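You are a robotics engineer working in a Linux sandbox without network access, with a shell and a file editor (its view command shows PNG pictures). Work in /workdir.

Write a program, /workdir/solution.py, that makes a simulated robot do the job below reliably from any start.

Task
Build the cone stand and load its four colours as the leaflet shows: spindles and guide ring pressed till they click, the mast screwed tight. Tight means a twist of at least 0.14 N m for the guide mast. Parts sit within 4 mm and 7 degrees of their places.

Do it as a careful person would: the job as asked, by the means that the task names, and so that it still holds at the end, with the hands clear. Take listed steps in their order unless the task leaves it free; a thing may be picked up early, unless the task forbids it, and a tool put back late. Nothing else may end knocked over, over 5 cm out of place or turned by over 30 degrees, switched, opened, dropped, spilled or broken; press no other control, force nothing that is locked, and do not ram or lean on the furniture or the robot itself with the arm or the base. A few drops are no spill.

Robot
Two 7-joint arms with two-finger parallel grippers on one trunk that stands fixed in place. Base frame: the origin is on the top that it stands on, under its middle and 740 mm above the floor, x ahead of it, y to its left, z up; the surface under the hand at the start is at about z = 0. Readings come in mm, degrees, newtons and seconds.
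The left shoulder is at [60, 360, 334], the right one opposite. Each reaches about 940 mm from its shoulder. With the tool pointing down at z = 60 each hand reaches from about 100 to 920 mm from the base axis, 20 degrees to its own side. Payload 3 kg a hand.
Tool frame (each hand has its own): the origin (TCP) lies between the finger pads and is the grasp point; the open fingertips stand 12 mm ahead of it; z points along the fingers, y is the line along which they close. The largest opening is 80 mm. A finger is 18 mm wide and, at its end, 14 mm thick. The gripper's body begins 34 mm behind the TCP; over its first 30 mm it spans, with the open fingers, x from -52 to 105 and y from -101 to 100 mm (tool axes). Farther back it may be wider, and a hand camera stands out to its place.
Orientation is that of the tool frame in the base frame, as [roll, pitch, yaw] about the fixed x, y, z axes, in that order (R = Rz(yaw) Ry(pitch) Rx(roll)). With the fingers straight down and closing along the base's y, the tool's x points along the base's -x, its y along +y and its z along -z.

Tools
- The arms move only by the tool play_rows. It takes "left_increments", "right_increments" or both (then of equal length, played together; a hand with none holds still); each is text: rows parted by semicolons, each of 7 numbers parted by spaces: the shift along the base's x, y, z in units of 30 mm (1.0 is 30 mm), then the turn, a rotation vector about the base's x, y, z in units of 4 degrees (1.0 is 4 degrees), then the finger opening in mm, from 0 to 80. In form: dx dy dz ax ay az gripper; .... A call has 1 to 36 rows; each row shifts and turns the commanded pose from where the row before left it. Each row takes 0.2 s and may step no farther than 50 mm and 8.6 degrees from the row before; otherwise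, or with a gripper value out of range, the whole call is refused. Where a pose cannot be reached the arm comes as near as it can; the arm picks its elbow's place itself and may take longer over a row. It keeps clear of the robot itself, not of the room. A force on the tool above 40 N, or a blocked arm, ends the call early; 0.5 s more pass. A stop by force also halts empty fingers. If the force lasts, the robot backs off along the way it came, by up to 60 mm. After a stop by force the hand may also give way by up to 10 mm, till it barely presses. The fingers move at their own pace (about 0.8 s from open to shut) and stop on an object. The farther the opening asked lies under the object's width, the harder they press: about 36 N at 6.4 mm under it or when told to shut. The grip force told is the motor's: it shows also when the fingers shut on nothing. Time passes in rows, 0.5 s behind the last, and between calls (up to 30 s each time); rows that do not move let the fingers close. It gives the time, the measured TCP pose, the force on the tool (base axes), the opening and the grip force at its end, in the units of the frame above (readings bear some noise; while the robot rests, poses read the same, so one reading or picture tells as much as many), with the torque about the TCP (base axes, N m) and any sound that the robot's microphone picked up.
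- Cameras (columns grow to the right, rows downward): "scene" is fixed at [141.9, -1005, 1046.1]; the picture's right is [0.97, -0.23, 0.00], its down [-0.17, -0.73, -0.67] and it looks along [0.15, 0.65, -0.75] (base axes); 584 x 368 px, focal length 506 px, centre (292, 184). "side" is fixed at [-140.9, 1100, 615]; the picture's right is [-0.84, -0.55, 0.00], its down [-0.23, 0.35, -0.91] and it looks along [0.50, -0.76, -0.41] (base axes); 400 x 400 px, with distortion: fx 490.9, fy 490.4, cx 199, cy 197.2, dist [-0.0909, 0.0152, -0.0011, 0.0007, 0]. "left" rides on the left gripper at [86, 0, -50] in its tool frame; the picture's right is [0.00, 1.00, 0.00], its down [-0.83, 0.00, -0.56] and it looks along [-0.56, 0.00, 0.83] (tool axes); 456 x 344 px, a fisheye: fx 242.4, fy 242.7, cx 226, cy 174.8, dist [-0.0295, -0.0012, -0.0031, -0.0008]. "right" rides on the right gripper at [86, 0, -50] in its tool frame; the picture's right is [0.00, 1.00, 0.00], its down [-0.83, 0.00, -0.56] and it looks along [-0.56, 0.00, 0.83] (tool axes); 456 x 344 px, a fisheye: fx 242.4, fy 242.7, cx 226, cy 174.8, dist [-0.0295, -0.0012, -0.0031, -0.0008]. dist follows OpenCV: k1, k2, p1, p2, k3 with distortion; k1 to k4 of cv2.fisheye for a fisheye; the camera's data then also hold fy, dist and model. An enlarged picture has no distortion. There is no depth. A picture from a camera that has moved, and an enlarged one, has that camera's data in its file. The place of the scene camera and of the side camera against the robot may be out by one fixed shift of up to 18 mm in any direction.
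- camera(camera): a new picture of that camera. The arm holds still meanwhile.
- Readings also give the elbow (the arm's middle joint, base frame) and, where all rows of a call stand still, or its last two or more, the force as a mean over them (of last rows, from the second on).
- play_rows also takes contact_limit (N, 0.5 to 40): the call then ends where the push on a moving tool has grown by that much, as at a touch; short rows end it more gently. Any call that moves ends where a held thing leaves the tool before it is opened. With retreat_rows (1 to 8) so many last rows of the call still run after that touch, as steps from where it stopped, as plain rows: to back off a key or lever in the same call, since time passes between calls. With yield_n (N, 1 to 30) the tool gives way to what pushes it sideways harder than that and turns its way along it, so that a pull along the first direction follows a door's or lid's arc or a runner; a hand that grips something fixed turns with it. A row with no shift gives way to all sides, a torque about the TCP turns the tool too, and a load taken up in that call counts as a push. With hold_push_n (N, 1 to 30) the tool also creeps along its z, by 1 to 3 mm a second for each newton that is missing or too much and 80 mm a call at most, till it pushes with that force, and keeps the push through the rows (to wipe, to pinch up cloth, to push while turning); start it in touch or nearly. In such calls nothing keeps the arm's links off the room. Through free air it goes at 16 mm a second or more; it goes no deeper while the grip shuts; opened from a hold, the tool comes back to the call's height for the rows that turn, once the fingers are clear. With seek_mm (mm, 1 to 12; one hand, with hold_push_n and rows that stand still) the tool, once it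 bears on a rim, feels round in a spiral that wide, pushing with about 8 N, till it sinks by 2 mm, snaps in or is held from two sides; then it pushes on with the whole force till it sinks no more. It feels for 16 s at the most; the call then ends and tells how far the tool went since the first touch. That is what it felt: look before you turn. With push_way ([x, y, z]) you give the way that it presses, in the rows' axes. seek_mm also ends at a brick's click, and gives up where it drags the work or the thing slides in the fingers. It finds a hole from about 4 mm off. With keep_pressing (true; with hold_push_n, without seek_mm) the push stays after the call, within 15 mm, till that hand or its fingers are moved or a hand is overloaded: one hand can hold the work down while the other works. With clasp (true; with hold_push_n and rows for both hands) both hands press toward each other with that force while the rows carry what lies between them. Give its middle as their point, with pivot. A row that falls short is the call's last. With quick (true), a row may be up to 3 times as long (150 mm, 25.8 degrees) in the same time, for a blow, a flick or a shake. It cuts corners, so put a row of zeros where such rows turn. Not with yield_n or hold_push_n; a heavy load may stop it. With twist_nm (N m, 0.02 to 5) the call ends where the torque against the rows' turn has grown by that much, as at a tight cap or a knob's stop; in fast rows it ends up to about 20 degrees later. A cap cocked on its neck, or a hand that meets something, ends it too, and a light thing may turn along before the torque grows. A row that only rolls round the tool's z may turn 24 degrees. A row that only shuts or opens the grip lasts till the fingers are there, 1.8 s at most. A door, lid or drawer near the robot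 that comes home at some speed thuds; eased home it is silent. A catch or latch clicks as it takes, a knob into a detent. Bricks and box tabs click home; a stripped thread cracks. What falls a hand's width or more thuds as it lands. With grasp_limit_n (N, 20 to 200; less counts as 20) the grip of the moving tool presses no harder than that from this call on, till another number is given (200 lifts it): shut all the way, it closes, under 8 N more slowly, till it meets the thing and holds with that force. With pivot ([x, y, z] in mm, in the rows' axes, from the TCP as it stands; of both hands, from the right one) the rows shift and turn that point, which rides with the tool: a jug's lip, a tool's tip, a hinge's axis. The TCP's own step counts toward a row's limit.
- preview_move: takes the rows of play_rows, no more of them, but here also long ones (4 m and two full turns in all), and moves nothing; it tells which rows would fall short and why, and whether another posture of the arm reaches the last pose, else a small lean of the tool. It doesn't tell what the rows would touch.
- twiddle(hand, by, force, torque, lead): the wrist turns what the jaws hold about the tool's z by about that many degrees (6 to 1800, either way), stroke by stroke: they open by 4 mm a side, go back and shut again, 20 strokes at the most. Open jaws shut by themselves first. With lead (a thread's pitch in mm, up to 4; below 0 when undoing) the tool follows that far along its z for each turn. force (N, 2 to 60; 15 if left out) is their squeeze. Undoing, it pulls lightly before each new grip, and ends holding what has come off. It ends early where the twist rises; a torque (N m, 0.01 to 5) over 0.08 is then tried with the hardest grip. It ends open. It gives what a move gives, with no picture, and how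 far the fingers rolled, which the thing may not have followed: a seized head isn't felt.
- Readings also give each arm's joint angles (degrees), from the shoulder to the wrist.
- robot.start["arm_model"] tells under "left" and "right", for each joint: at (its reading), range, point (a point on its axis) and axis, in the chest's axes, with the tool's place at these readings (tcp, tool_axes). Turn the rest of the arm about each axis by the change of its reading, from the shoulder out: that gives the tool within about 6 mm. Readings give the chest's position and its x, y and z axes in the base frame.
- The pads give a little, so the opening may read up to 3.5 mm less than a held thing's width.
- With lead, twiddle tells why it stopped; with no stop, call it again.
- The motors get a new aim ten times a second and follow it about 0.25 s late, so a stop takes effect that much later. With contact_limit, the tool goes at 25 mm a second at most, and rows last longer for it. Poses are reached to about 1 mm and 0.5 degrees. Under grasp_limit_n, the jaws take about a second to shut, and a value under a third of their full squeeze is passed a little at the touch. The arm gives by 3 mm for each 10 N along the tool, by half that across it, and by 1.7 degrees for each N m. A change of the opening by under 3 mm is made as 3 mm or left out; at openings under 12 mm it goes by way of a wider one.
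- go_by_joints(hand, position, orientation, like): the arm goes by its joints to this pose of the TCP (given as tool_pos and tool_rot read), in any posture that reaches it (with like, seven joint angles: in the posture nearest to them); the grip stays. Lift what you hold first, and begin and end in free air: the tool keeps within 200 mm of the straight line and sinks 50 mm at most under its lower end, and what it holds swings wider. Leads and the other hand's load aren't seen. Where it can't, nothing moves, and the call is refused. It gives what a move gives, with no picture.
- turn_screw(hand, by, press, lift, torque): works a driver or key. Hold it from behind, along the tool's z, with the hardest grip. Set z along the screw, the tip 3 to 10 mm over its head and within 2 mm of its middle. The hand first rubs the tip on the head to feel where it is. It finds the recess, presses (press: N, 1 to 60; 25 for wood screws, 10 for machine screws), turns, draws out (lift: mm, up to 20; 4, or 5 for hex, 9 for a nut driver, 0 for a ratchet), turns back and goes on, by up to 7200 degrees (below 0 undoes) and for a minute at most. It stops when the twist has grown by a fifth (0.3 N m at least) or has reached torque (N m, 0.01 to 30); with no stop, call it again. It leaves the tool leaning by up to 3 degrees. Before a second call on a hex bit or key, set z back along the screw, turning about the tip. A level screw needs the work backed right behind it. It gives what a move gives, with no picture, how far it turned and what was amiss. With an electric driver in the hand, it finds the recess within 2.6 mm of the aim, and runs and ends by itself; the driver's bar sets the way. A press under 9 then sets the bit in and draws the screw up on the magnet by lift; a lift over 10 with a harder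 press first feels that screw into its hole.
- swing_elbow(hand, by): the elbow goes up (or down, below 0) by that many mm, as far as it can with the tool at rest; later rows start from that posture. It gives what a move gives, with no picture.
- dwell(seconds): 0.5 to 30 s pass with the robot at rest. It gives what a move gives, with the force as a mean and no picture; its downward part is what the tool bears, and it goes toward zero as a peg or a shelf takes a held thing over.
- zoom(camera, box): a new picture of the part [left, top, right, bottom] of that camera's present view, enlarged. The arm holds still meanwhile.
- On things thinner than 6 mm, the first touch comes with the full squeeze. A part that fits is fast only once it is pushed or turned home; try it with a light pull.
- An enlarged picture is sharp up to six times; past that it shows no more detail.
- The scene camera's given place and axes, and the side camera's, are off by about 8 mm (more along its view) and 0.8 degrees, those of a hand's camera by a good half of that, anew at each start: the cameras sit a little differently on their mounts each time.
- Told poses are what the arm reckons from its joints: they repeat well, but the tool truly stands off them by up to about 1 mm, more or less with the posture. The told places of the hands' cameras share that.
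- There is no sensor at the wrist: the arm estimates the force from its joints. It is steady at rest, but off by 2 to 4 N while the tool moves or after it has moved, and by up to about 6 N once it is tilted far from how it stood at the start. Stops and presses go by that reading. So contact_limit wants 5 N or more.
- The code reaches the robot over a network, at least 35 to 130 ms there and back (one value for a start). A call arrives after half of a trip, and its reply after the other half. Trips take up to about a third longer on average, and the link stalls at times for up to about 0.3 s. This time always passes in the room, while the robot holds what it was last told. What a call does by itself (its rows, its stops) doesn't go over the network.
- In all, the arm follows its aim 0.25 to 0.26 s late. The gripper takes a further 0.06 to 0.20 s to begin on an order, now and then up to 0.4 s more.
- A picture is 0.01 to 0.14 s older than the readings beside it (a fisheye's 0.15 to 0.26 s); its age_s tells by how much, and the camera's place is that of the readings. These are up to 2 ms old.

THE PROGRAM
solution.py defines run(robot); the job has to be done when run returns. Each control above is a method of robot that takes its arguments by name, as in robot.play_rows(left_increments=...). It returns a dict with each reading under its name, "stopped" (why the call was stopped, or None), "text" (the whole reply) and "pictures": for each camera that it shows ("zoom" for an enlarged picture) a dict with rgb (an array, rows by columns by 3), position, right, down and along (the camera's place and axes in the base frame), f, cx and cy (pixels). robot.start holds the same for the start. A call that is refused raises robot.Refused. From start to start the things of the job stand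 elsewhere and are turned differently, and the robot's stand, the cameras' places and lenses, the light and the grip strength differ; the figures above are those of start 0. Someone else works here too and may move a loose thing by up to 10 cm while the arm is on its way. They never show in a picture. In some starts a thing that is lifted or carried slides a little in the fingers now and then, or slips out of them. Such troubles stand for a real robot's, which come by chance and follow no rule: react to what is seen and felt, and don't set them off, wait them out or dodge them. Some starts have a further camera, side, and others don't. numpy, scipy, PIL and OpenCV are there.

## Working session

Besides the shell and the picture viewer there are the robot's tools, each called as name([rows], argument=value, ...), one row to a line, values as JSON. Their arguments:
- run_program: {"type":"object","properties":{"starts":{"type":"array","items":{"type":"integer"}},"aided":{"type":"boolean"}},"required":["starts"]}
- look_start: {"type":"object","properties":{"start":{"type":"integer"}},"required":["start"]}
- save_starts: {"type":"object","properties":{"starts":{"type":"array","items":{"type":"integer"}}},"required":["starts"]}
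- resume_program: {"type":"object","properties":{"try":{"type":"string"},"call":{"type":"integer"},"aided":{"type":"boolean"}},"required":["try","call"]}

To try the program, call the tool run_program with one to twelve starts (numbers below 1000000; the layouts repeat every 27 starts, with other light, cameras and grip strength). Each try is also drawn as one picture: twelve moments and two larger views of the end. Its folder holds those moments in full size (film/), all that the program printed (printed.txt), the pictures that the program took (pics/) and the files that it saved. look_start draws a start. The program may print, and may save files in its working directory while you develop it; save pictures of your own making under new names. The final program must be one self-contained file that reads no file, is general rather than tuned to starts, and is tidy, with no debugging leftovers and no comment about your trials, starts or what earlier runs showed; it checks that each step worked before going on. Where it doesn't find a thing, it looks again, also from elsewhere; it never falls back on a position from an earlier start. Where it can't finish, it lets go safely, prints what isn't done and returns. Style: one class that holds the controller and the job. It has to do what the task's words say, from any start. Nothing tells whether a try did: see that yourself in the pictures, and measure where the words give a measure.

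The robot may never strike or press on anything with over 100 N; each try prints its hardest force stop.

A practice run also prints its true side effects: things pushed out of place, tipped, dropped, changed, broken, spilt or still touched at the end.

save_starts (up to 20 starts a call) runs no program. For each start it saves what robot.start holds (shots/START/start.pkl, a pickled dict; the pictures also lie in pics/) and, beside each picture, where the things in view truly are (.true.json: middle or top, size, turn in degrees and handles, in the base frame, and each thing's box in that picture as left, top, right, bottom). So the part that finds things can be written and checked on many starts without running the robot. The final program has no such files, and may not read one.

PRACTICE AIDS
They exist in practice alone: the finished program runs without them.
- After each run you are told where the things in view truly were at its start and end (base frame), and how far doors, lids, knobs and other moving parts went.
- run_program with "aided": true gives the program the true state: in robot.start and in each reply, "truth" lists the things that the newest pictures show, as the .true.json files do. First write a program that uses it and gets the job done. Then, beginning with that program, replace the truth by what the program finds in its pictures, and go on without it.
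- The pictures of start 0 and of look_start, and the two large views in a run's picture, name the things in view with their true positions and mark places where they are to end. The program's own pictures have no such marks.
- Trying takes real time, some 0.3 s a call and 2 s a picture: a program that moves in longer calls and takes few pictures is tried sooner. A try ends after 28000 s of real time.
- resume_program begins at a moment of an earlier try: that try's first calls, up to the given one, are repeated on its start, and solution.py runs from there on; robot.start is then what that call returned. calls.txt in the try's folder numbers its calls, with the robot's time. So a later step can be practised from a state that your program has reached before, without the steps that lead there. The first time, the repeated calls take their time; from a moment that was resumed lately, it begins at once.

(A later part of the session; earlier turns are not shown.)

run_program(starts=[179,180,181,182,183,184,185,186,187,188,189,190])

```text
start 179: the program ran to its end; ended at 1097 s after 522 calls; force stops 0; side effects: none; picture: runs/060_start179/film.png
truly, at the start (base frame, mm): cone stand base middle [321.0, -20.0, 8.0], turned -89.0 degrees; felt pad middle [209.0, 243.0, 5.0], turned -112.0 degrees; red embroidery cone middle [478.0, -129.0, 50.0], turned -95.0 degrees; felt pad middle [297.0, 319.0, 5.0], turned -89.0 degrees; yellow embroidery cone middle [289.0, -253.0, 50.0], turned -56.0 degrees; felt pad middle [399.0, 318.0, 5.0], turned -92.0 degrees; green embroidery cone middle [519.0, -248.0, 50.0], turned -105.0 degrees; felt pad middle [410.0, 406.0, 5.0], turned -92.0 degrees; blue embroidery cone middle [156.0, -123.0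, 50.0], turned -117.0 degrees; cone spindle middle [292.0, 214.0, 52.0], turned -92.0 degrees; cone spindle middle [342.0, 213.0, 52.0], turned -92.0 degrees; cone spindle middle [392.0, 212.0, 52.0], turned -92.0 degrees; cone spindle middle [442.0, 210.0, 52.0], turned -92.0 degrees; guide mast middle [492.0, 209.0, 95.0], turned -92.0 degrees; guide ring middle [413.0, -435.0, 13.0], turned -85.0 degrees; cone stand leaflet middle [679.0, 39.0, 133.0], turned -94.0 degrees
truly, at the end (base frame, mm): cone stand base middle [321.0, -20.0, 8.0], turned -89.0 degrees; felt pad middle [271.0, 30.0, 20.0], turned 160.0 degrees; red embroidery cone middle [372.0, 30.0, 74.0], turned -49.0 degrees; felt pad middle [372.0, -70.0, 20.0], turned -105.0 degrees; yellow embroidery cone middle [373.0, -69.0, 74.0], turned -71.0 degrees; felt pad middle [371.0, 30.0, 20.0], turned -45.0 degrees; green embroidery cone middle [272.0, 29.0, 74.0], turned -74.0 degrees; felt pad middle [272.0, -70.0, 20.0], turned 178.0 degrees; blue embroidery cone middle [272.0, -71.0, 74.0], turned -132.0 degrees; cone spindle middle [272.0, -70.0, 47.0], turned 121.0 degrees; cone spindle middle [271.0, 30.0, 47.0], turned 136.0 degrees; cone spindle middle [372.0, -70.0, 47.0], turned -165.0 degrees; cone spindle middle [371.0, 30.0, 47.0], turned -44.0 degrees; guide mast middle [321.0, -20.0, 90.0], turned -88.0 degrees; guide ring middle [321.0, -20.0, 178.0], turned 2.0 degrees; yarn cake middle [740.0, -370.0, 550.0], turned -95.0 degrees
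The cone stand is built and loaded.

start 180: the program ran to its end; ended at 1098 s after 540 calls; force stops 0; side effects: none; picture: runs/060_start180/film.png
truly, at the start (base frame, mm): cone stand base middle [345.0, 54.0, 8.0], turned -77.0 degrees; felt pad middle [223.0, 368.0, 5.0], turned -88.0 degrees; red embroidery cone middle [384.0, -142.0, 50.0], turned -84.0 degrees; felt pad middle [302.0, 462.0, 5.0], turned -106.0 degrees; yellow embroidery cone middle [179.0, -228.0, 50.0], turned -90.0 degrees; felt pad middle [482.0, 341.0, 5.0], turned -96.0 degrees; green embroidery cone middle [350.0, -224.0, 50.0], turned -74.0 degrees; felt pad middle [379.0, 362.0, 5.0], turned -92.0 degrees; blue embroidery cone middle [255.0, -116.0, 50.0], turned -59.0 degrees; cone spindle middle [172.0, 225.0, 52.0], turned -91.0 degrees; cone spindle middle [222.0, 225.0, 52.0], turned -91.0 degrees; cone spindle middle [272.0, 224.0, 52.0], turned -91.0 degrees; cone spindle middle [322.0, 223.0, 52.0], turned -91.0 degrees; guide mast middle [372.0, 223.0, 95.0], turned -91.0 degrees; guide ring middle [330.0, -394.0, 13.0], turned -65.0 degrees; cone stand leaflet middle [632.0, 64.0, 133.0], turned -100.0 degrees
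truly, at the end (base frame, mm): cone stand base middle [345.0, 54.0, 8.0], turned -77.0 degrees; felt pad middle [384.0, 114.0, 20.0], turned -75.0 degrees; red embroidery cone middle [385.0, 113.0, 74.0], turned -12.0 degrees; felt pad middle [286.0, 92.0, 20.0], turned 58.0 degrees; yellow embroidery cone middle [406.0, 18.0, 74.0], turned -78.0 degrees; felt pad middle [308.0, -6.0, 20.0], turned -152.0 degrees; green embroidery cone middle [287.0, 93.0, 74.0], turned -1.0 degrees; felt pad middle [405.0, 17.0, 20.0], turned -170.0 degrees; blue embroidery cone middle [307.0, -5.0, 74.0], turned -61.0 degrees; cone spindle middle [307.0, -5.0, 47.0], turned -122.0 degrees; cone spindle middle [285.0, 92.0, 47.0], turned 179.0 degrees; cone spindle middle [405.0, 16.0, 47.0], turned 148.0 degrees; cone spindle middle [383.0, 114.0, 47.0], turned -32.0 degrees; guide mast middle [345.0, 54.0, 90.0], turned 160.0 degrees; guide ring middle [345.0, 54.0, 178.0], turned -77.0 degrees; cone stand leaflet middle [632.0, 64.0, 133.0], turned -100.0 degrees
Trying again: the felt pad slipped out of the left hand
The cone stand is built and loaded.

start 181: the program ran to its end; ended at 1246 s after 559 calls; force stops 0; side effects: none; picture: runs/060_start181/film.png
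truly, at the start (base frame, mm): cone stand base middle [310.0, 14.0, 8.0], turned -108.0 degrees; felt pad middle [216.0, 291.0, 5.0], turned -58.0 degrees; red embroidery cone middle [392.0, -189.0, 50.0], turned -90.0 degrees; felt pad middle [292.0, 410.0, 5.0], turned -81.0 degrees; yellow embroidery cone middle [180.0, -212.0, 50.0], turned -105.0 degrees; felt pad middle [346.0, 281.0, 5.0], turned -110.0 degrees; green embroidery cone middle [285.0, -280.0, 50.0], turned -71.0 degrees; felt pad middle [380.0, 401.0, 5.0], turned -82.0 degrees; blue embroidery cone middle [282.0, -177.0, 50.0], turned -100.0 degrees; cone spindle middle [249.0, 182.0, 52.0], turned -87.0 degrees; cone spindle middle [298.0, 185.0, 52.0], turned -87.0 degrees; cone spindle middle [348.0, 188.0, 52.0], turned -87.0 degrees; cone spindle middle [398.0, 191.0, 52.0], turned -87.0 degrees; guide mast middle [448.0, 193.0, 95.0], turned -87.0 degrees; guide ring middle [393.0, -446.0, 13.0], turned -72.0 degrees; cone stand leaflet middle [608.0, -88.0, 133.0], turned -96.0 degrees
truly, at the end (base frame, mm): cone stand base middle [310.0, 14.0, 8.0], turned -108.0 degrees; felt pad middle [373.0, 46.0, 20.0], turned -77.0 degrees; red embroidery cone middle [374.0, 44.0, 74.0], turned -48.0 degrees; felt pad middle [278.0, 77.0, 20.0], turned -23.0 degrees; yellow embroidery cone middle [341.0, -49.0, 74.0], turned -109.0 degrees; felt pad middle [342.0, -49.0, 20.0], turned 173.0 degrees; green embroidery cone middle [278.0, 76.0, 74.0], turned -14.0 degrees; felt pad middle [247.0, -17.0, 20.0], turned 171.0 degrees; blue embroidery cone middle [246.0, -18.0, 74.0], turned -132.0 degrees; cone spindle middle [247.0, -18.0, 47.0], turned 13.0 degrees; cone spindle middle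 [278.0, 77.0, 47.0], turned 28.0 degrees; cone spindle middle [342.0, -49.0, 47.0], turned -168.0 degrees; cone spindle middle [373.0, 46.0, 47.0], turned -78.0 degrees; guide mast middle [310.0, 14.0, 90.0], turned -94.0 degrees; guide ring middle [310.0, 14.0, 178.0], turned -18.0 degrees; yarn cake middle [740.0, -370.0, 550.0], turned -95.0 degrees
Trying again: the guide mast is not home
The cone stand is built and loaded.

start 182: the program ran to its end; ended at 1071 s after 504 calls; force stops 0; side effects: none; picture: runs/060_start182/film.png
truly, at the start (base frame, mm): cone stand base middle [310.0, -8.0, 8.0], turned -78.0 degrees; felt pad middle [214.0, 303.0, 5.0], turned -70.0 degrees; red embroidery cone middle [373.0, -174.0, 50.0], turned -107.0 degrees; felt pad middle [310.0, 370.0, 5.0], turned -78.0 degrees; yellow embroidery cone middle [219.0, -279.0, 50.0], turned -63.0 degrees; felt pad middle [389.0, 301.0, 5.0], turned -88.0 degrees; green embroidery cone middle [315.0, -262.0, 50.0], turned -77.0 degrees; felt pad middle [411.0, 403.0, 5.0], turned -95.0 degrees; blue embroidery cone middle [282.0, -168.0, 50.0], turned -80.0 degrees; cone spindle middle [189.0, 211.0, 52.0], turned -93.0 degrees; cone spindle middle [239.0, 208.0, 52.0], turned -93.0 degrees; cone spindle middle [289.0, 205.0, 52.0], turned -93.0 degrees; cone spindle middle [339.0, 202.0, 52.0], turned -93.0 degrees; guide mast middle [389.0, 199.0, 95.0], turned -93.0 degrees; guide ring middle [450.0, -410.0, 13.0], turned -66.0 degrees; cone stand leaflet middle [567.0, 78.0, 133.0], turned -91.0 degrees
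truly, at the end (base frame, mm): cone stand base middle [310.0, -8.0, 8.0], turned -78.0 degrees; felt pad middle [349.0, 51.0, 20.0], turned -14.0 degrees; red embroidery cone middle [347.0, 51.0, 74.0], turned -125.0 degrees; felt pad middle [251.0, 31.0, 20.0], turned 117.0 degrees; yellow embroidery cone middle [369.0, -46.0, 74.0], turned -21.0 degrees; felt pad middle [369.0, -47.0, 20.0], turned 179.0 degrees; green embroidery cone middle [251.0, 32.0, 74.0], turned 10.0 degrees; felt pad middle [271.0, -67.0, 20.0], turned -173.0 degrees; blue embroidery cone middle [272.0, -67.0, 74.0], turned -98.0 degrees; cone spindle middle [271.0, -67.0, 47.0], turned -169.0 degrees; cone spindle middle [251.0, 31.0, 47.0], turned 146.0 degrees; cone spindle middle [369.0, -47.0, 47.0], turned -78.0 degrees; cone spindle middle [349.0, 51.0, 47.0], turned -33.0 degrees; guide mast middle [310.0, -8.0, 90.0], turned -92.0 degrees; guide ring middle [310.0, -8.0, 178.0], turned -33.0 degrees; yarn cake middle [740.0, -370.0, 550.0], turned -95.0 degrees
The cone stand is built and loaded.

start 183: the program ran to its end; ended at 2301 s after 1037 calls; force stops 0; side effects: none; picture: runs/060_start183/film.png
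truly, at the start (base frame, mm): cone stand base middle [330.0, 6.0, 8.0], turned -117.0 degrees; felt pad middle [162.0, 214.0, 5.0], turned -110.0 degrees; red embroidery cone middle [399.0, -193.0, 50.0], turned -96.0 degrees; felt pad middle [305.0, 323.0, 5.0], turned -57.0 degrees; yellow embroidery cone middle [170.0, -228.0, 50.0], turned -95.0 degrees; felt pad middle [469.0, 298.0, 5.0], turned -103.0 degrees; green embroidery cone middle [489.0, -283.0, 50.0], turned -118.0 degrees; felt pad middle [344.0, 417.0, 5.0], turned -103.0 degrees; blue embroidery cone middle [256.0, -190.0, 50.0], turned -93.0 degrees; cone spindle middle [264.0, 189.0, 52.0], turned -85.0 degrees; cone spindle middle [314.0, 193.0, 52.0], turned -85.0 degrees; cone spindle middle [363.0, 198.0, 52.0], turned -85.0 degrees; cone spindle middle [413.0, 202.0, 52.0], turned -85.0 degrees; guide mast middle [463.0, 207.0, 95.0], turned -85.0 degrees; guide ring middle [347.0, -441.0, 13.0], turned -127.0 degrees; cone stand leaflet middle [660.0, 13.0, 133.0], turned -92.0 degrees
truly, at the end (base frame, mm): cone stand base middle [330.0, 6.0, 8.0], turned -117.0 degrees; felt pad middle [162.0, 214.0, 5.0], turned -110.0 degrees; red embroidery cone middle [399.0, -193.0, 50.0], turned -96.0 degrees; felt pad middle [305.0, 323.0, 5.0], turned -57.0 degrees; yellow embroidery cone middle [170.0, -228.0, 50.0], turned -95.0 degrees; felt pad middle [469.0, 300.0, 5.0], turned -104.0 degrees; green embroidery cone middle [489.0, -283.0, 50.0], turned -118.0 degrees; felt pad middle [344.0, 417.0, 5.0], turned -103.0 degrees; blue embroidery cone middle [256.0, -190.0, 50.0], turned -93.0 degrees; cone spindle middle [282.0, 208.0, 52.0], turned -84.0 degrees; cone spindle middle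 [331.0, 211.0, 52.0], turned -67.0 degrees; cone spindle middle [397.0, 29.0, 47.0], turned 45.0 degrees; cone spindle middle [561.0, 192.0, 8.0], turned -179.0 degrees; guide mast middle [330.0, 6.0, 90.0], turned -172.0 degrees; guide ring middle [347.0, -441.0, 13.0], turned -127.0 degrees; hooped cloth middle [685.0, -492.0, 5.0], turned -89.0 degrees
Trying again: the guide mast slipped out of the right hand
Trying again: the spindle is not where it was
Trying again: the spindle did not go onto its seat
Trying again: the spindle slipped out of the left hand
Trying again: the spindle is not where it was
Stopping: the spindle was not found
Not done: spindle, spindle, spindle, felt pad, felt pad, felt pad, felt pad, red cone, yellow cone, green cone, blue cone, guide ring

start 184: the program ran to its end; ended at 1101 s after 511 calls; force stops 0; side effects: none; picture: runs/060_start184/film.png
truly, at the start (base frame, mm): cone stand base middle [292.0, -1.0, 8.0], turned -99.0 degrees; felt pad middle [232.0, 293.0, 5.0], turned -106.0 degrees; red embroidery cone middle [386.0, -174.0, 50.0], turned -69.0 degrees; felt pad middle [279.0, 426.0, 5.0], turned -85.0 degrees; yellow embroidery cone middle [264.0, -252.0, 50.0], turned -68.0 degrees; felt pad middle [449.0, 290.0, 5.0], turned -97.0 degrees; green embroidery cone middle [348.0, -284.0, 50.0], turned -85.0 degrees; felt pad middle [422.0, 430.0, 5.0], turned -102.0 degrees; blue embroidery cone middle [213.0, -165.0, 50.0], turned -100.0 degrees; cone spindle middle [191.0, 183.0, 52.0], turned -89.0 degrees; cone spindle middle [241.0, 185.0, 52.0], turned -89.0 degrees; cone spindle middle [291.0, 186.0, 52.0], turned -89.0 degrees; cone spindle middle [341.0, 187.0, 52.0], turned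 -89.0 degrees; guide mast middle [391.0, 188.0, 95.0], turned -89.0 degrees; guide ring middle [356.0, -446.0, 13.0], turned -102.0 degrees; cone stand leaflet middle [580.0, -78.0, 133.0], turned -79.0 degrees
truly, at the end (base frame, mm): cone stand base middle [292.0, -2.0, 8.0], turned -99.0 degrees; felt pad middle [349.0, 40.0, 20.0], turned -143.0 degrees; red embroidery cone middle [349.0, 40.0, 74.0], turned -17.0 degrees; felt pad middle [334.0, -58.0, 20.0], turned 156.0 degrees; yellow embroidery cone middle [333.0, -59.0, 74.0], turned -92.0 degrees; felt pad middle [235.0, -43.0, 20.0], turned 176.0 degrees; green embroidery cone middle [250.0, 55.0, 74.0], turned 148.0 degrees; felt pad middle [250.0, 55.0, 20.0], turned 54.0 degrees; blue embroidery cone middle [235.0, -45.0, 74.0], turned -123.0 degrees; cone spindle middle [235.0, -44.0, 47.0], turned -129.0 degrees; cone spindle middle [250.0, 55.0, 47.0], turned 36.0 degrees; cone spindle middle [334.0, -58.0, 47.0], turned -83.0 degrees; cone spindle middle [349.0, 40.0, 47.0], turned -54.0 degrees; guide mast middle [292.0, -2.0, 90.0], turned -113.0 degrees; guide ring middle [292.0, -2.0, 178.0], turned -9.0 degrees; yarn cake middle [740.0, -370.0, 550.0], turned -95.0 degrees
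The cone stand is built and loaded.

start 185: the program ran to its end; ended at 1106 s after 504 calls; force stops 0; side effects: none; picture: runs/060_start185/film.png
truly, at the start (base frame, mm): cone stand base middle [316.0, 19.0, 8.0], turned -93.0 degrees; felt pad middle [196.0, 305.0, 5.0], turned -107.0 degrees; red embroidery cone middle [401.0, -144.0, 50.0], turned -97.0 degrees; felt pad middle [311.0, 421.0, 5.0], turned -91.0 degrees; yellow embroidery cone middle [204.0, -139.0, 50.0], turned -97.0 degrees; felt pad middle [382.0, 302.0, 5.0], turned -81.0 degrees; green embroidery cone middle [358.0, -252.0, 50.0], turned -105.0 degrees; felt pad middle [499.0, 328.0, 5.0], turned -63.0 degrees; blue embroidery cone middle [288.0, -146.0, 50.0], turned -113.0 degrees; cone spindle middle [254.0, 221.0, 52.0], turned -93.0 degrees; cone spindle middle [304.0, 219.0, 52.0], turned -93.0 degrees; cone spindle middle [354.0, 216.0, 52.0], turned -93.0 degrees; cone spindle middle [404.0, 214.0, 52.0], turned -93.0 degrees; guide mast middle [454.0, 212.0, 95.0], turned -93.0 degrees; guide ring middle [226.0, -397.0, 13.0], turned -95.0 degrees; cone stand leaflet middle [571.0, -95.0, 133.0], turned -94.0 degrees
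truly, at the end (base frame, mm): cone stand base middle [316.0, 19.0, 8.0], turned -93.0 degrees; felt pad middle [369.0, 66.0, 20.0], turned -94.0 degrees; red embroidery cone middle [370.0, 65.0, 74.0], turned -40.0 degrees; felt pad middle [264.0, -29.0, 20.0], turned 162.0 degrees; yellow embroidery cone middle [362.0, -35.0, 74.0], turned -131.0 degrees; felt pad middle [269.0, 71.0, 20.0], turned -140.0 degrees; green embroidery cone middle [268.0, 71.0, 74.0], turned 132.0 degrees; felt pad middle [363.0, -34.0, 20.0], turned -141.0 degrees; blue embroidery cone middle [262.0, -28.0, 74.0], turned -146.0 degrees; cone spindle middle [264.0, -28.0, 47.0], turned -153.0 degrees; cone spindle middle [269.0, 71.0, 47.0], turned 41.0 degrees; cone spindle middle [363.0, -34.0, 47.0], turned -78.0 degrees; cone spindle middle [369.0, 66.0, 47.0], turned -48.0 degrees; guide mast middle [316.0, 19.0, 90.0], turned -89.0 degrees; guide ring middle [316.0, 19.0, 178.0], turned -3.0 degrees; cone stand leaflet middle [571.0, -95.0, 133.0], turned -94.0 degrees
The cone stand is built and loaded.

start 186: the program ran to its end; ended at 1154 s after 540 calls; force stops 0; side effects: none; picture: runs/060_start186/film.png
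truly, at the start (base frame, mm): cone stand base middle [302.0, 33.0, 8.0], turned -94.0 degrees; felt pad middle [205.0, 312.0, 5.0], turned -90.0 degrees; red embroidery cone middle [413.0, -187.0, 50.0], turned -117.0 degrees; felt pad middle [253.0, 413.0, 5.0], turned -110.0 degrees; yellow embroidery cone middle [201.0, -170.0, 50.0], turned -103.0 degrees; felt pad middle [396.0, 300.0, 5.0], turned -106.0 degrees; green embroidery cone middle [310.0, -239.0, 50.0], turned -90.0 degrees; felt pad middle [492.0, 293.0, 5.0], turned -96.0 degrees; blue embroidery cone middle [283.0, -146.0, 50.0], turned -94.0 degrees; cone spindle middle [205.0, 186.0, 52.0], turned -84.0 degrees; cone spindle middle [255.0, 191.0, 52.0], turned -84.0 degrees; cone spindle middle [305.0, 196.0, 52.0], turned -84.0 degrees; cone spindle middle [354.0, 202.0, 52.0], turned -84.0 degrees; guide mast middle [404.0, 207.0, 95.0], turned -84.0 degrees; guide ring middle [270.0, -371.0, 13.0], turned -88.0 degrees; cone stand leaflet middle [663.0, 70.0, 133.0], turned -90.0 degrees
truly, at the end (base frame, mm): cone stand base middle [302.0, 32.0, 8.0], turned -94.0 degrees; felt pad middle [348.0, -21.0, 20.0], turned -169.0 degrees; red embroidery cone middle [355.0, 80.0, 74.0], turned -62.0 degrees; felt pad middle [355.0, 78.0, 20.0], turned -129.0 degrees; yellow embroidery cone middle [347.0, -21.0, 74.0], turned -167.0 degrees; felt pad middle [248.0, -14.0, 20.0], turned 11.0 degrees; green embroidery cone middle [255.0, 87.0, 74.0], turned 85.0 degrees; felt pad middle [255.0, 86.0, 20.0], turned -131.0 degrees; blue embroidery cone middle [247.0, -14.0, 74.0], turned -129.0 degrees; cone spindle middle [248.0, -14.0, 47.0], turned -124.0 degrees; cone spindle middle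 [255.0, 86.0, 47.0], turned 41.0 degrees; cone spindle middle [348.0, -21.0, 47.0], turned -94.0 degrees; cone spindle middle [355.0, 79.0, 47.0], turned -49.0 degrees; guide mast middle [302.0, 32.0, 90.0], turned -107.0 degrees; guide ring middle [302.0, 32.0, 178.0], turned -95.0 degrees; yarn cake middle [740.0, 379.0, 550.0], turned -93.0 degrees
The cone stand is built and loaded.

start 187: the program ran to its end; ended at 1120 s after 523 calls; force stops 0; side effects: none; picture: runs/060_start187/film.png
truly, at the start (base frame, mm): cone stand base middle [373.0, 37.0, 8.0], turned -92.0 degrees; felt pad middle [201.0, 305.0, 5.0], turned -112.0 degrees; red embroidery cone middle [447.0, -123.0, 50.0], turned -107.0 degrees; felt pad middle [300.0, 380.0, 5.0], turned -118.0 degrees; yellow embroidery cone middle [312.0, -267.0, 50.0], turned -79.0 degrees; felt pad middle [517.0, 278.0, 5.0], turned -62.0 degrees; green embroidery cone middle [411.0, -255.0, 50.0], turned -127.0 degrees; felt pad middle [478.0, 393.0, 5.0], turned -80.0 degrees; blue embroidery cone middle [269.0, -178.0, 50.0], turned -64.0 degrees; cone spindle middle [225.0, 207.0, 52.0], turned -87.0 degrees; cone spindle middle [275.0, 210.0, 52.0], turned -87.0 degrees; cone spindle middle [324.0, 212.0, 52.0], turned -87.0 degrees; cone spindle middle [374.0, 215.0, 52.0], turned -87.0 degrees; guide mast middle [424.0, 217.0, 95.0], turned -87.0 degrees; guide ring middle [325.0, -418.0, 13.0], turned -86.0 degrees; cone stand leaflet middle [644.0, -54.0, 133.0], turned -77.0 degrees
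truly, at the end (base frame, mm): cone stand base middle [373.0, 37.0, 8.0], turned -92.0 degrees; felt pad middle [425.0, 86.0, 20.0], turned -39.0 degrees; red embroidery cone middle [426.0, 85.0, 74.0], turned -63.0 degrees; felt pad middle [421.0, -14.0, 20.0], turned 150.0 degrees; yellow embroidery cone middle [421.0, -13.0, 74.0], turned -110.0 degrees; felt pad middle [324.0, 89.0, 20.0], turned -107.0 degrees; green embroidery cone middle [325.0, 88.0, 74.0], turned -68.0 degrees; felt pad middle [321.0, -10.0, 20.0], turned -172.0 degrees; blue embroidery cone middle [319.0, -11.0, 74.0], turned -81.0 degrees; cone spindle middle [321.0, -11.0, 47.0], turned -137.0 degrees; cone spindle middle [324.0, 89.0, 47.0], turned 44.0 degrees; cone spindle middle [421.0, -14.0, 47.0], turned -92.0 degrees; cone spindle middle [424.0, 86.0, 47.0], turned -137.0 degrees; guide mast middle [373.0, 37.0, 90.0], turned -90.0 degrees; guide ring middle [373.0, 37.0, 178.0], turned -46.0 degrees; ribbon reel middle [744.0, 380.0, 11.0], turned -80.0 degrees
The cone stand is built and loaded.

start 188: the program ran to its end; ended at 1133 s after 537 calls; force stops 0; side effects: none; picture: runs/060_start188/film.png
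truly, at the start (base frame, mm): cone stand base middle [325.0, 11.0, 8.0], turned -99.0 degrees; felt pad middle [184.0, 298.0, 5.0], turned -112.0 degrees; red embroidery cone middle [375.0, -154.0, 50.0], turned -83.0 degrees; felt pad middle [274.0, 299.0, 5.0], turned -108.0 degrees; yellow embroidery cone middle [164.0, -169.0, 50.0], turned -60.0 degrees; felt pad middle [395.0, 300.0, 5.0], turned -106.0 degrees; green embroidery cone middle [418.0, -248.0, 50.0], turned -123.0 degrees; felt pad middle [282.0, 422.0, 5.0], turned -92.0 degrees; blue embroidery cone middle [278.0, -174.0, 50.0], turned -84.0 degrees; cone spindle middle [296.0, 203.0, 52.0], turned -92.0 degrees; cone spindle middle [346.0, 201.0, 52.0], turned -92.0 degrees; cone spindle middle [396.0, 200.0, 52.0], turned -92.0 degrees; cone spindle middle [446.0, 198.0, 52.0], turned -92.0 degrees; guide mast middle [496.0, 196.0, 95.0], turned -92.0 degrees; guide ring middle [407.0, -446.0, 13.0], turned -96.0 degrees; cone stand leaflet middle [664.0, -98.0, 133.0], turned -97.0 degrees
truly, at the end (base frame, mm): cone stand base middle [325.0, 11.0, 8.0], turned -99.0 degrees; felt pad middle [283.0, 68.0, 20.0], turned -17.0 degrees; red embroidery cone middle [384.0, 51.0, 74.0], turned -47.0 degrees; felt pad middle [367.0, -47.0, 20.0], turned -174.0 degrees; yellow embroidery cone middle [366.0, -46.0, 74.0], turned -85.0 degrees; felt pad middle [268.0, -31.0, 20.0], turned -161.0 degrees; green embroidery cone middle [284.0, 69.0, 74.0], turned -71.0 degrees; felt pad middle [383.0, 53.0, 20.0], turned -116.0 degrees; blue embroidery cone middle [267.0, -30.0, 74.0], turned -111.0 degrees; cone spindle middle [268.0, -31.0, 47.0], turned 5.0 degrees; cone spindle middle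 [284.0, 68.0, 47.0], turned 36.0 degrees; cone spindle middle [367.0, -46.0, 47.0], turned -99.0 degrees; cone spindle middle [382.0, 52.0, 47.0], turned -55.0 degrees; guide mast middle [325.0, 11.0, 90.0], turned -80.0 degrees; guide ring middle [325.0, 11.0, 178.0], turned -9.0 degrees; cone stand leaflet middle [664.0, -98.0, 133.0], turned -97.0 degrees
Trying again: the felt pad slipped out of the right hand
The cone stand is built and loaded.

start 189: the program ran to its end; ended at 1110 s after 513 calls; force stops 0; side effects: none; picture: runs/060_start189/film.png
truly, at the start (base frame, mm): cone stand base middle [363.0, 11.0, 8.0], turned -85.0 degrees; felt pad middle [164.0, 253.0, 5.0], turned -68.0 degrees; red embroidery cone middle [445.0, -143.0, 50.0], turned -72.0 degrees; felt pad middle [298.0, 392.0, 5.0], turned -55.0 degrees; yellow embroidery cone middle [241.0, -270.0, 50.0], turned -78.0 degrees; felt pad middle [371.0, 291.0, 5.0], turned -83.0 degrees; green embroidery cone middle [464.0, -266.0, 50.0], turned -76.0 degrees; felt pad middle [487.0, 374.0, 5.0], turned -116.0 degrees; blue embroidery cone middle [329.0, -158.0, 50.0], turned -102.0 degrees; cone spindle middle [259.0, 206.0, 52.0], turned -98.0 degrees; cone spindle middle [309.0, 199.0, 52.0], turned -98.0 degrees; cone spindle middle [358.0, 192.0, 52.0], turned -98.0 degrees; cone spindle middle [408.0, 185.0, 52.0], turned -98.0 degrees; guide mast middle [457.0, 178.0, 95.0], turned -98.0 degrees; guide ring middle [270.0, -436.0, 13.0], turned -107.0 degrees; cone stand leaflet middle [636.0, -91.0, 133.0], turned -96.0 degrees
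truly, at the end (base frame, mm): cone stand base middle [363.0, 11.0, 8.0], turned -85.0 degrees; felt pad middle [408.0, 65.0, 20.0], turned -18.0 degrees; red embroidery cone middle [409.0, 65.0, 74.0], turned -7.0 degrees; felt pad middle [318.0, -44.0, 20.0], turned -160.0 degrees; yellow embroidery cone middle [417.0, -35.0, 74.0], turned -58.0 degrees; felt pad middle [418.0, -35.0, 20.0], turned -17.0 degrees; green embroidery cone middle [309.0, 55.0, 74.0], turned -26.0 degrees; felt pad middle [309.0, 56.0, 20.0], turned 68.0 degrees; blue embroidery cone middle [318.0, -45.0, 74.0], turned -126.0 degrees; cone spindle middle [318.0, -44.0, 47.0], turned -144.0 degrees; cone spindle middle [309.0, 56.0, 47.0], turned 51.0 degrees; cone spindle middle [417.0, -34.0, 47.0], turned -85.0 degrees; cone spindle middle [408.0, 65.0, 47.0], turned -130.0 degrees; guide mast middle [363.0, 11.0, 90.0], turned 161.0 degrees; guide ring middle [363.0, 11.0, 178.0], turned -39.0 degrees; yarn cake middle [740.0, -370.0, 550.0], turned -95.0 degrees
The cone stand is built and loaded.

start 190: the program ran to its end; ended at 1189 s after 534 calls; force stops 0; side effects: none; picture: runs/060_start190/film.png
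truly, at the start (base frame, mm): cone stand base middle [326.0, 19.0, 8.0], turned -71.0 degrees; felt pad middle [298.0, 281.0, 5.0], turned -91.0 degrees; red embroidery cone middle [412.0, -185.0, 50.0], turned -106.0 degrees; felt pad middle [278.0, 355.0, 5.0], turned -92.0 degrees; yellow embroidery cone middle [190.0, -255.0, 50.0], turned -71.0 degrees; felt pad middle [414.0, 297.0, 5.0], turned -56.0 degrees; green embroidery cone middle [401.0, -272.0, 50.0], turned -78.0 degrees; felt pad middle [381.0, 422.0, 5.0], turned -76.0 degrees; blue embroidery cone middle [284.0, -209.0, 50.0], turned -93.0 degrees; cone spindle middle [222.0, 191.0, 52.0], turned -91.0 degrees; cone spindle middle [272.0, 191.0, 52.0], turned -91.0 degrees; cone spindle middle [322.0, 190.0, 52.0], turned -91.0 degrees; cone spindle middle [372.0, 189.0, 52.0], turned -91.0 degrees; guide mast middle [422.0, 188.0, 95.0], turned -91.0 degrees; guide ring middle [273.0, -391.0, 13.0], turned -92.0 degrees; cone stand leaflet middle [592.0, -13.0, 133.0], turned -99.0 degrees
truly, at the end (base frame, mm): cone stand base middle [326.0, 19.0, 8.0], turned -71.0 degrees; felt pad middle [390.0, -12.0, 20.0], turned -56.0 degrees; red embroidery cone middle [357.0, 82.0, 74.0], turned -132.0 degrees; felt pad middle [357.0, 82.0, 20.0], turned -44.0 degrees; yellow embroidery cone middle [390.0, -12.0, 74.0], turned -37.0 degrees; felt pad middle [295.0, -44.0, 20.0], turned -113.0 degrees; green embroidery cone middle [263.0, 51.0, 74.0], turned 1.0 degrees; felt pad middle [263.0, 50.0, 20.0], turned 87.0 degrees; blue embroidery cone middle [295.0, -44.0, 74.0], turned -89.0 degrees; cone spindle middle [295.0, -44.0, 47.0], turned -116.0 degrees; cone spindle middle [263.0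, 50.0, 47.0], turned -25.0 degrees; cone spindle middle [389.0, -12.0, 47.0], turned 154.0 degrees; cone spindle middle [357.0, 83.0, 47.0], turned -27.0 degrees; guide mast middle [326.0, 19.0, 90.0], turned 167.0 degrees; guide ring middle [326.0, 19.0, 178.0], turned -25.0 degrees; hooped cloth middle [685.0, -492.0, 5.0], turned -89.0 degrees
Trying again: the felt pad slipped out of the left hand
The cone stand is built and loaded.
```

View /workdir/runs/060_start183/film.png

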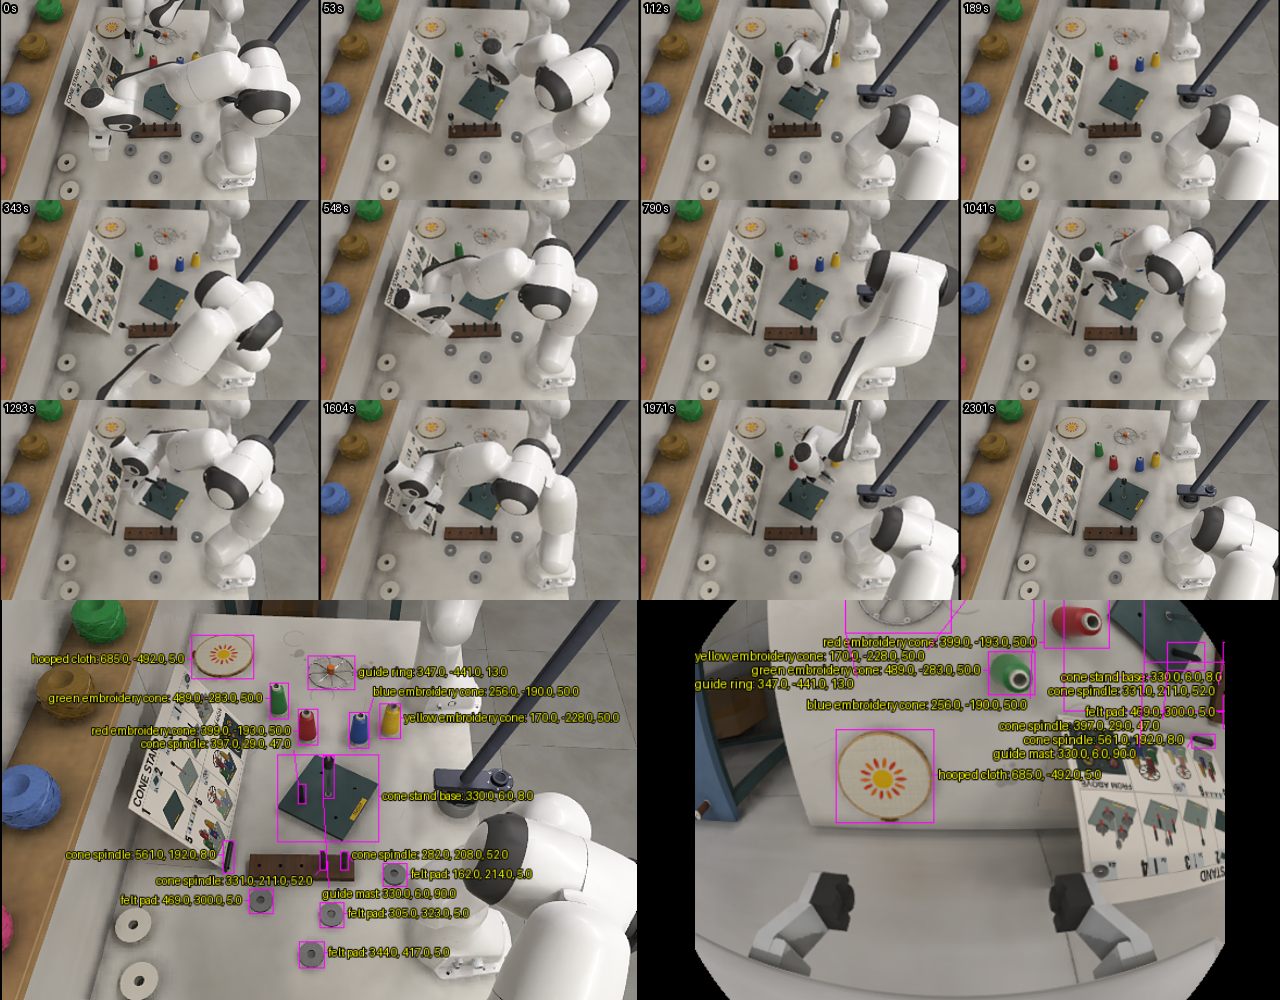

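```bash
cd /workdir; ls runs/060_start183 runs/060_start183/pics | head -20; ls runs/060_start183/pics | wc -l; cat runs/060_start183/printed.txt; head -5 runs/060_start183/calls.txt | cut -c1-300; cat dev/pv.py; cat dev/res.py; cat dev/hooks.py
```

```text
runs/060_start183:
calls.txt
film
film.png
pics
printed.txt
solution.py

runs/060_start183/pics:
000_left.json
000_left.png
000_right.json
000_right.png
000_scene.json
000_scene.png
000_side.json
000_side.png
007_right.json
007_right.png
008_left.json
404
Trying again: the guide mast slipped out of the right hand
Trying again: the spindle is not where it was
Trying again: the spindle did not go onto its seat
Trying again: the spindle slipped out of the left hand
Trying again: the spindle is not where it was
Stopping: the spindle was not found
Not done: spindle, spindle, spindle, felt pad, felt pad, felt pad, felt pad, red cone, yellow cone, green cone, blue cone, guide ring
1 1.6 s play_rows
2 3.2 s play_rows
3 4.9 s play_rows
4 6.7 s play_rows
5 8.0 s dwell
import sys,glob,cv2,numpy as np
sys.path.insert(0,'/workdir/dev')
from off import grid
ims=[]
for n in sys.argv[2:]:
    f=glob.glob('/workdir/runs/%s/pics/%03d_*.png'%(sys.argv[1],int(n)))[0]; im=cv2.imread(f)
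    im=cv2.resize(im,None,fx=300/im.shape[0],fy=300/im.shape[0],interpolation=cv2.INTER_AREA); im=(255*(im/255.)**0.65).astype(np.uint8)
    if im.shape[1]>300: im=im[:,(im.shape[1]-300)//2:][:,:300].copy()
    cv2.putText(im,n,(5,15),0,0.5,(0,0,255),1); ims.append(im)
grid(ims,5,'/tmp/a.png')


# ---- dev only: go on from a snapshot of an earlier try
_run = run
def run(robot):
    d = _pk.load(open('/workdir/runs/%s/data.pkl' % _RES[0], 'rb')); robot.start = d['start']
    e = [e for e in d['views'] if e['n'] <= _RES[1]][-1]; s = e['snap']
    def build(c):
        c.things, c.slabs = s['things'], s['slabs']; c.colour_plan = list(COLOURS)
        c.call('dwell', seconds=0.5)
        for h in HANDS:
            last = [v for v in d['views'] if v['n'] <= _RES[1] and v['hand'] == h][-1]['snap']
            a = c.arms[h]; a.facing, a.camera_error, a.white, a.exposure, a.aim = e['facing'][h], last['err'], last['white'], last['exposure'], c.measured(h)
        for count in range(sum(t.done for t in c.things), _RES[2]):
            c.persist(lambda: c.advance(c.next_part()), until=lambda: sum(thing.done for thing in c.things) > count)
    ConeStand.build = build
    _run(robot)


# ======== development hooks ========
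import pickle as _pk, traceback as _tb, time as _time, copy as _copy
np.set_printoptions(precision=1, suppress=True, linewidth=200)
_CALLS = []; _LOG = []; _VIEWS = []; _N = [0]; _FITS = []
def _log(*a):
    _LOG.append('%3d ' % _N[0] + ' '.join(str(x) for x in a))
_call = ConeStand.call
def _call2(self, name, **k):
    _N[0] += 1
    r = _call(self, name, **k)
    t = r['text']
    extra = [l for l in t.split('\n') if any(w in l for w in ('heard', 'stopped', 'out of reach', 'went since', 'rolled', 'fall'))]
    h = k.get('hand') or ('left' if 'left_increments' in k else 'right')
    S = self.state
    _CALLS.append("%d %s %s t=%.1f %s F%s w%.1f g%.1f %s" % (_N[0], name, h, S["t"], np.array(S[h + "_tool_pos"]), S[h + "_contact_force"], S[h + "_width"], S[h + "_grasp_force"], {a: b for a, b in k.items() if "incr" not in a and a not in ("hand", "like")}))
    if extra or name == 'twiddle':
        _log('  !', name, h, 't=%.0f' % r['t'], np.array(r[h + '_tool_pos']), 'F', r[h + '_contact_force'], 'T', r[h + '_wrist_torque'], 'w', r[h + '_width'], r[h + '_grasp_force'], ' | '.join(extra)[:330])
    return r
ConeStand.call = _call2
_look = ConeStand.look
def _look2(self, hand, point=None, radius=None):
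    v = _look(self, hand, point, radius)
    held = self.arms[hand].held
    _VIEWS.append(dict(n=_N[0], hand=hand, pic=v.lens, tool=v.tool, width=v.opening, truth=self.state.get('truth'), tag=_tb.extract_stack()[-2].name,
                       joints={h: self.joints(h) for h in HANDS}, facing={h: self.arms[h].facing for h in HANDS},
                       snap=_copy.deepcopy(dict(things=self.things, slabs=self.slabs, held=held,
                                               err=self.arms[hand].camera_error, white=self.arms[hand].white, exposure=self.arms[hand].exposure))))
    return v
ConeStand.look = _look2
_TN = {'mast': 'guide mast', 'spindle': 'cone spindle', 'pad': 'felt pad', 'cone': 'embroidery cone', 'ring': 'guide ring'}
def _true(self, thing, foot, axis):
    T = [t for t in (self.state.get('truth') or []) if _TN[thing.kind] in t['name']]
    if not T or foot is None: return ''
    mid = self.middle(thing.kind, foot, axis)
    t = min(T, key=lambda t: np.linalg.norm(mid - t['centre']))
    return 'true-est %s tilt %s/%.0f' % (t['centre'] - mid, t['tilt'], self.tilt(axis))
def _wrap(name, after=None):
    f = getattr(ConeStand, name)
    def g(self, *a, **k):
        try:
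            r = f(self, *a, **k)
        except (ConeStand.Trouble, ConeStand.Stuck) as e:
            if not getattr(e, 'seen', 0): e.seen = 1; _log('TROUBLE', name, e, '' if not _FITS else 'fit %.2f' % _FITS[-1][2])
            raise
        if after: after(self, r, *a, **k)
        return r
    setattr(ConeStand, name, g)
_wrap('fit_part', lambda s, r, *a, **k: _FITS.append(r))
_wrap('survey', lambda s, r: _log('survey', s.slabs['plate'], s.slabs['block'], s.slabs['sheet'], s.colour_plan, [t.name for t in s.things if t.foot is None]))
_wrap('calibrate', lambda s, r, h: _log('cal', h, s.arms[h].camera_error, s.slabs['plate']))
_wrap('choose_grip', lambda s, r, t: _log('NO GRIP', t.name, t.foot) if r is None else _log('GRIP', t.name, t.foot, '' if t.axis[2] == 1 else np.round(t.axis, 2).tolist(), r.hand, '%.0f %.0f %.0f c%.0f' % (r.heading, r.lean, r.along, r.cost), 't=%.0f' % s.state['t']))
_wrap('choose_placing', lambda s, r, *a, **k: _log('  NOWHERE') if r is None else _log('  to', r[0].slab, np.array(r[0].point), r[0].tilt, r[2][3:]))
_wrap('look_closely', lambda s, r, h, t: _log('  close', t.foot, '%.2f' % _FITS[-1][2], _true(s, t, t.foot, t.axis)))
_wrap('grasp', lambda s, r, t, *a, **k: _log('  picked', s.state[r.hand + '_width'], s.state[r.hand + '_grasp_force']))
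_wrap('press_home', lambda s, r, h, *a, **k: _log('  pressed', s.held_foot(h)))
_wrap('touch_off', lambda s, r, h, *a, **k: _log('  touched off', s.arms[h].held.foot))
_wrap('set_down', lambda s, r, h, *a, **k: _log('  set down', s.held_foot(h)))
_wrap('sight_pin', lambda s, r, h, p: _log('  pin hole', r - s.at(p, p.entry), 'tip %.2f' % _FITS[-1][2], s.arms[h].held.foot))
def _gl(s, r, h, goal, *a, **k):
    d = s.pose(h) - goal; d[3] = s.wrap(d[3])
    if np.abs(d).max() > 2 and not r['stopped']: _log('  off pose', h, d, s.state[h + '_contact_force'], s.joints(h))
_wrap('glide', _gl)
_wrap('review', lambda s, r: _log('review', s.slabs['block'], s.things[0].foot))
_wrap('choose_push', lambda s, r, t: _log('  PUSH', t.name, s.middle(t.kind, t.foot, t.axis), r and (r.hand, r.pose, r.stroke[:2], r.opening)))
_wrap('push_free')
_wrap('advance'); _wrap('lose'); _wrap('present'); _wrap('persist')
_wrap('search', lambda s, r, t: _log('  FOUND', t.name, 'mid', s.middle(t.kind, t.foot, t.axis), np.round(t.axis, 2).tolist(), t.place and t.place.slab, '%.2f' % _FITS[-1][2], _true(s, t, t.foot, t.axis)))
_wrap('move_slab', lambda s, r, n, p: _log('  slab', n, p) if s.colour_plan else None)
_wrap('find_standing', lambda s, r, v, ts: _log('  refound', r, [(t.name[0], t.foot) for t in ts]) if ts and s.things[0].goal else None)
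def _nh(s, r, h):
    held = s.arms[h].held
    _log('  hold', held.thing.kind, held.foot, '%.1f' % np.degrees(np.arctan2(held.axis[0], -held.axis[2])), '%.2f' % _FITS[-1][2], _true(s, held.thing, *s.carried(held, *s.measured(h))), 'w', s.state[h + '_width'], s.state[h + '_grasp_force'])
_wrap('check_hold', _nh)
_wrap('check_seat', lambda s, r, h, t: _log('  seat fit', _FITS[-1][0] - t.foot, '%.2f' % _FITS[-1][2], _true(s, t, t.foot, t.axis)))
def run(robot):
    c = ConeStand(robot); t0 = _time.process_time(); t1 = _time.time()
    try:
        c.run()
    except Exception:
        _log(_tb.format_exc()); print(_tb.format_exc()[-200:])
    _log('cpu', _time.process_time() - t0, 'real', _time.time() - t1, 't', c.state['t'])
    open('log.txt', 'w').write('\n'.join(_LOG) + '\n')
    open("all.txt", "w").write("\n".join(_CALLS))
    _pk.dump(dict(views=_VIEWS, start={k: v for k, v in robot.start.items()}), open('data.pkl', 'wb'))
```

```bash
cd /workdir; ls runs/060_start183/film; ls runs/060_start183/pics | grep png | tr '\n' ' '; python3 - <<'E'
import cv2,glob,sys
sys.path.insert(0,'dev')
from off import grid
ims=[]
for f in sorted(glob.glob('runs/060_start183/film/*.png')):
    im=cv2.imread(f); 
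    print(f,im.shape)
E
awk '{print $1,$2,$4}' runs/060_start183/calls.txt | grep -v "play_rows\|dwell\|camera\|zoom" | tr '\n' ';'
```

```text
00_0s.png
01_53s.png
02_112s.png
03_189s.png
04_343s.png
05_548s.png
06_790s.png
07_1041s.png
08_1293s.png
09_1604s.png
10_1971s.png
11_2301s.png
000_left.png 000_right.png 000_scene.png 000_side.png 007_right.png 008_left.png 009_zoom.png 022_zoom.png 030_zoom.png 036_zoom.png 043_zoom.png 052_zoom.png 069_zoom.png 076_zoom.png 082_zoom.png 089_zoom.png 096_zoom.png 1003_right.png 1007_right.png 1012_zoom.png 1017_zoom.png 1022_zoom.png 1027_zoom.png 1031_right.png 1034_right.png 1039_zoom.png 103_right.png 1044_zoom.png 104_zoom.png 1050_zoom.png 1055_zoom.png 1061_zoom.png 1066_right.png 1069_right.png 1073_zoom.png 1078_zoom.png 1083_zoom.png 1088_zoom.png 1093_zoom.png 1098_zoom.png 128_left.png 131_left.png 137_zoom.png 142_zoom.png 148_zoom.png 153_zoom.png 159_zoom.png 164_zoom.png 170_left.png 173_left.png 179_zoom.png 184_zoom.png 190_zoom.png 195_zoom.png 201_left.png 204_left.png 208_zoom.png 214_zoom.png 220_zoom.png 225_zoom.png 232_zoom.png 237_zoom.png 243_left.png 246_left.png 250_zoom.png 255_zoom.png 261_zoom.png 267_zoom.png 272_zoom.png 276_left.png 277_zoom.png 285_zoom.png 291_left.png 292_zoom.png 293_zoom.png 312_right.png 313_zoom.png 328_zoom.png 332_right.png 345_left.png 346_zoom.png 351_left.png 354_left.png 358_zoom.png 363_zoom.png 369_zoom.png 374_zoom.png 379_left.png 380_zoom.png 387_zoom.png 393_left.png 394_zoom.png 405_left.png 406_zoom.png 414_zoom.png 421_left.png 422_zoom.png 428_zoom.png 480_zoom.png 483_left.png 484_zoom.png 485_zoom.png 497_left.png 500_left.png 504_zoom.png 509_zoom.png 514_zoom.png 519_zoom.png 532_right.png 533_zoom.png 543_zoom.png 554_left.png 555_zoom.png 560_left.png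 563_left.png 567_zoom.png 572_zoom.png 578_zoom.png 583_zoom.png 589_zoom.png 594_zoom.png 599_zoom.png 604_zoom.png 609_left.png 613_left.png 617_zoom.png 622_zoom.png 628_zoom.png 633_zoom.png 637_left.png 641_left.png 647_zoom.png 652_zoom.png 658_zoom.png 663_zoom.png 667_left.png 670_left.png 674_left.png 677_left.png 683_zoom.png 688_zoom.png 693_zoom.png 698_zoom.png 703_zoom.png 708_zoom.png 713_left.png 716_left.png 721_zoom.png 726_zoom.png 731_zoom.png 736_zoom.png 741_zoom.png 746_zoom.png 751_left.png 755_left.png 759_zoom.png 764_zoom.png 770_zoom.png 775_zoom.png 780_zoom.png 785_zoom.png 790_left.png 793_left.png 798_zoom.png 803_zoom.png 808_left.png 813_left.png 818_zoom.png 823_zoom.png 829_zoom.png 834_left.png 837_left.png 842_zoom.png 847_zoom.png 852_zoom.png 859_zoom.png 864_zoom.png 869_zoom.png 875_left.png 879_left.png 883_zoom.png 888_zoom.png 894_zoom.png 899_zoom.png 905_zoom.png 910_zoom.png 923_right.png 926_right.png 931_zoom.png 937_zoom.png 942_zoom.png 949_zoom.png 955_zoom.png 961_zoom.png 965_right.png 968_right.png 973_zoom.png 978_zoom.png 983_zoom.png 988_zoom.png 993_zoom.png 999_zoom.png runs/060_start183/film/00_0s.png (400, 640, 3)
runs/060_start183/film/01_53s.png (400, 640, 3)
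runs/060_start183/film/02_112s.png (400, 640, 3)
runs/060_start183/film/03_189s.png (400, 640, 3)
runs/060_start183/film/04_343s.png (400, 640, 3)
runs/060_start183/film/05_548s.png (400, 640, 3)
runs/060_start183/film/06_790s.png (400, 640, 3)
runs/060_start183/film/07_1041s.png (400, 640, 3)
runs/060_start183/film/08_1293s.png (400, 640, 3)
runs/060_start183/film/09_1604s.png (400, 640, 3)
runs/060_start183/film/10_1971s.png (400, 640, 3)
runs/060_start183/film/11_2301s.png (400, 640, 3)
10 26.4 go_by_joints;11 30.7 go_by_joints;13 35.0 go_by_joints;38 73.3 go_by_joints;45 91.1 go_by_joints;46 95.4 go_by_joints;47 99.7 go_by_joints;49 108.3 go_by_joints;79 168.0 go_by_joints;92 190.8 go_by_joints;94 196.7 go_by_joints;95 201.1 go_by_joints;96 205.3 go_by_joints;98 212.6 go_by_joints;107 226.3 go_by_joints;138 303.3 go_by_joints;145 315.6 go_by_joints;166 378.4 go_by_joints;193 441.9 go_by_joints;204 474.7 go_by_joints;263 593.2 go_by_joints;264 597.6 go_by_joints;265 601.8 go_by_joints;267 610.3 go_by_joints;276 649.3 twiddle;277 712.6 twiddle;279 746.3 twiddle;292 781.9 go_by_joints;293 786.2 go_by_joints;294 790.4 go_by_joints;296 797.3 go_by_joints;472 1112.6 go_by_joints;474 1118.0 go_by_joints;475 1122.3 go_by_joints;477 1131.2 go_by_joints;494 1165.6 go_by_joints;495 1170.1 go_by_joints;496 1174.0 go_by_joints;498 1181.2 go_by_joints;532 1251.9 go_by_joints;556 1297.9 go_by_joints;570 1329.5 go_by_joints;584 1355.6 go_by_joints;588 1368.0 go_by_joints;599 1386.8 go_by_joints;616 1422.0 go_by_joints;623 1437.4 go_by_joints;654 1502.5 go_by_joints;691 1571.0 go_by_joints;695 1575.6 go_by_joints;729 1647.7 go_by_joints;736 1662.7 go_by_joints;747 1683.4 go_by_joints;751 1688.4 go_by_joints;755 1700.0 go_by_joints;766 1725.2 go_by_joints;772 1734.9 go_by_joints;779 1752.6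 go_by_joints;795 1777.5 go_by_joints;809 1809.6 go_by_joints;815 1823.9 go_by_joints;827 1850.7 go_by_joints;851 1896.9 go_by_joints;853 1902.8 go_by_joints;854 1907.4 go_by_joints;855 1911.4 go_by_joints;857 1917.5 go_by_joints;865 1937.0 go_by_joints;871 1943.7 go_by_joints;882 1968.8 go_by_joints;888 1988.1 go_by_joints;894 1994.7 go_by_joints;906 2027.8 go_by_joints;940 2095.0 go_by_joints;971 2168.6 go_by_joints;992 2211.4 go_by_joints;998 2222.1 go_by_joints;1036 2301.5 go_by_joints;
```

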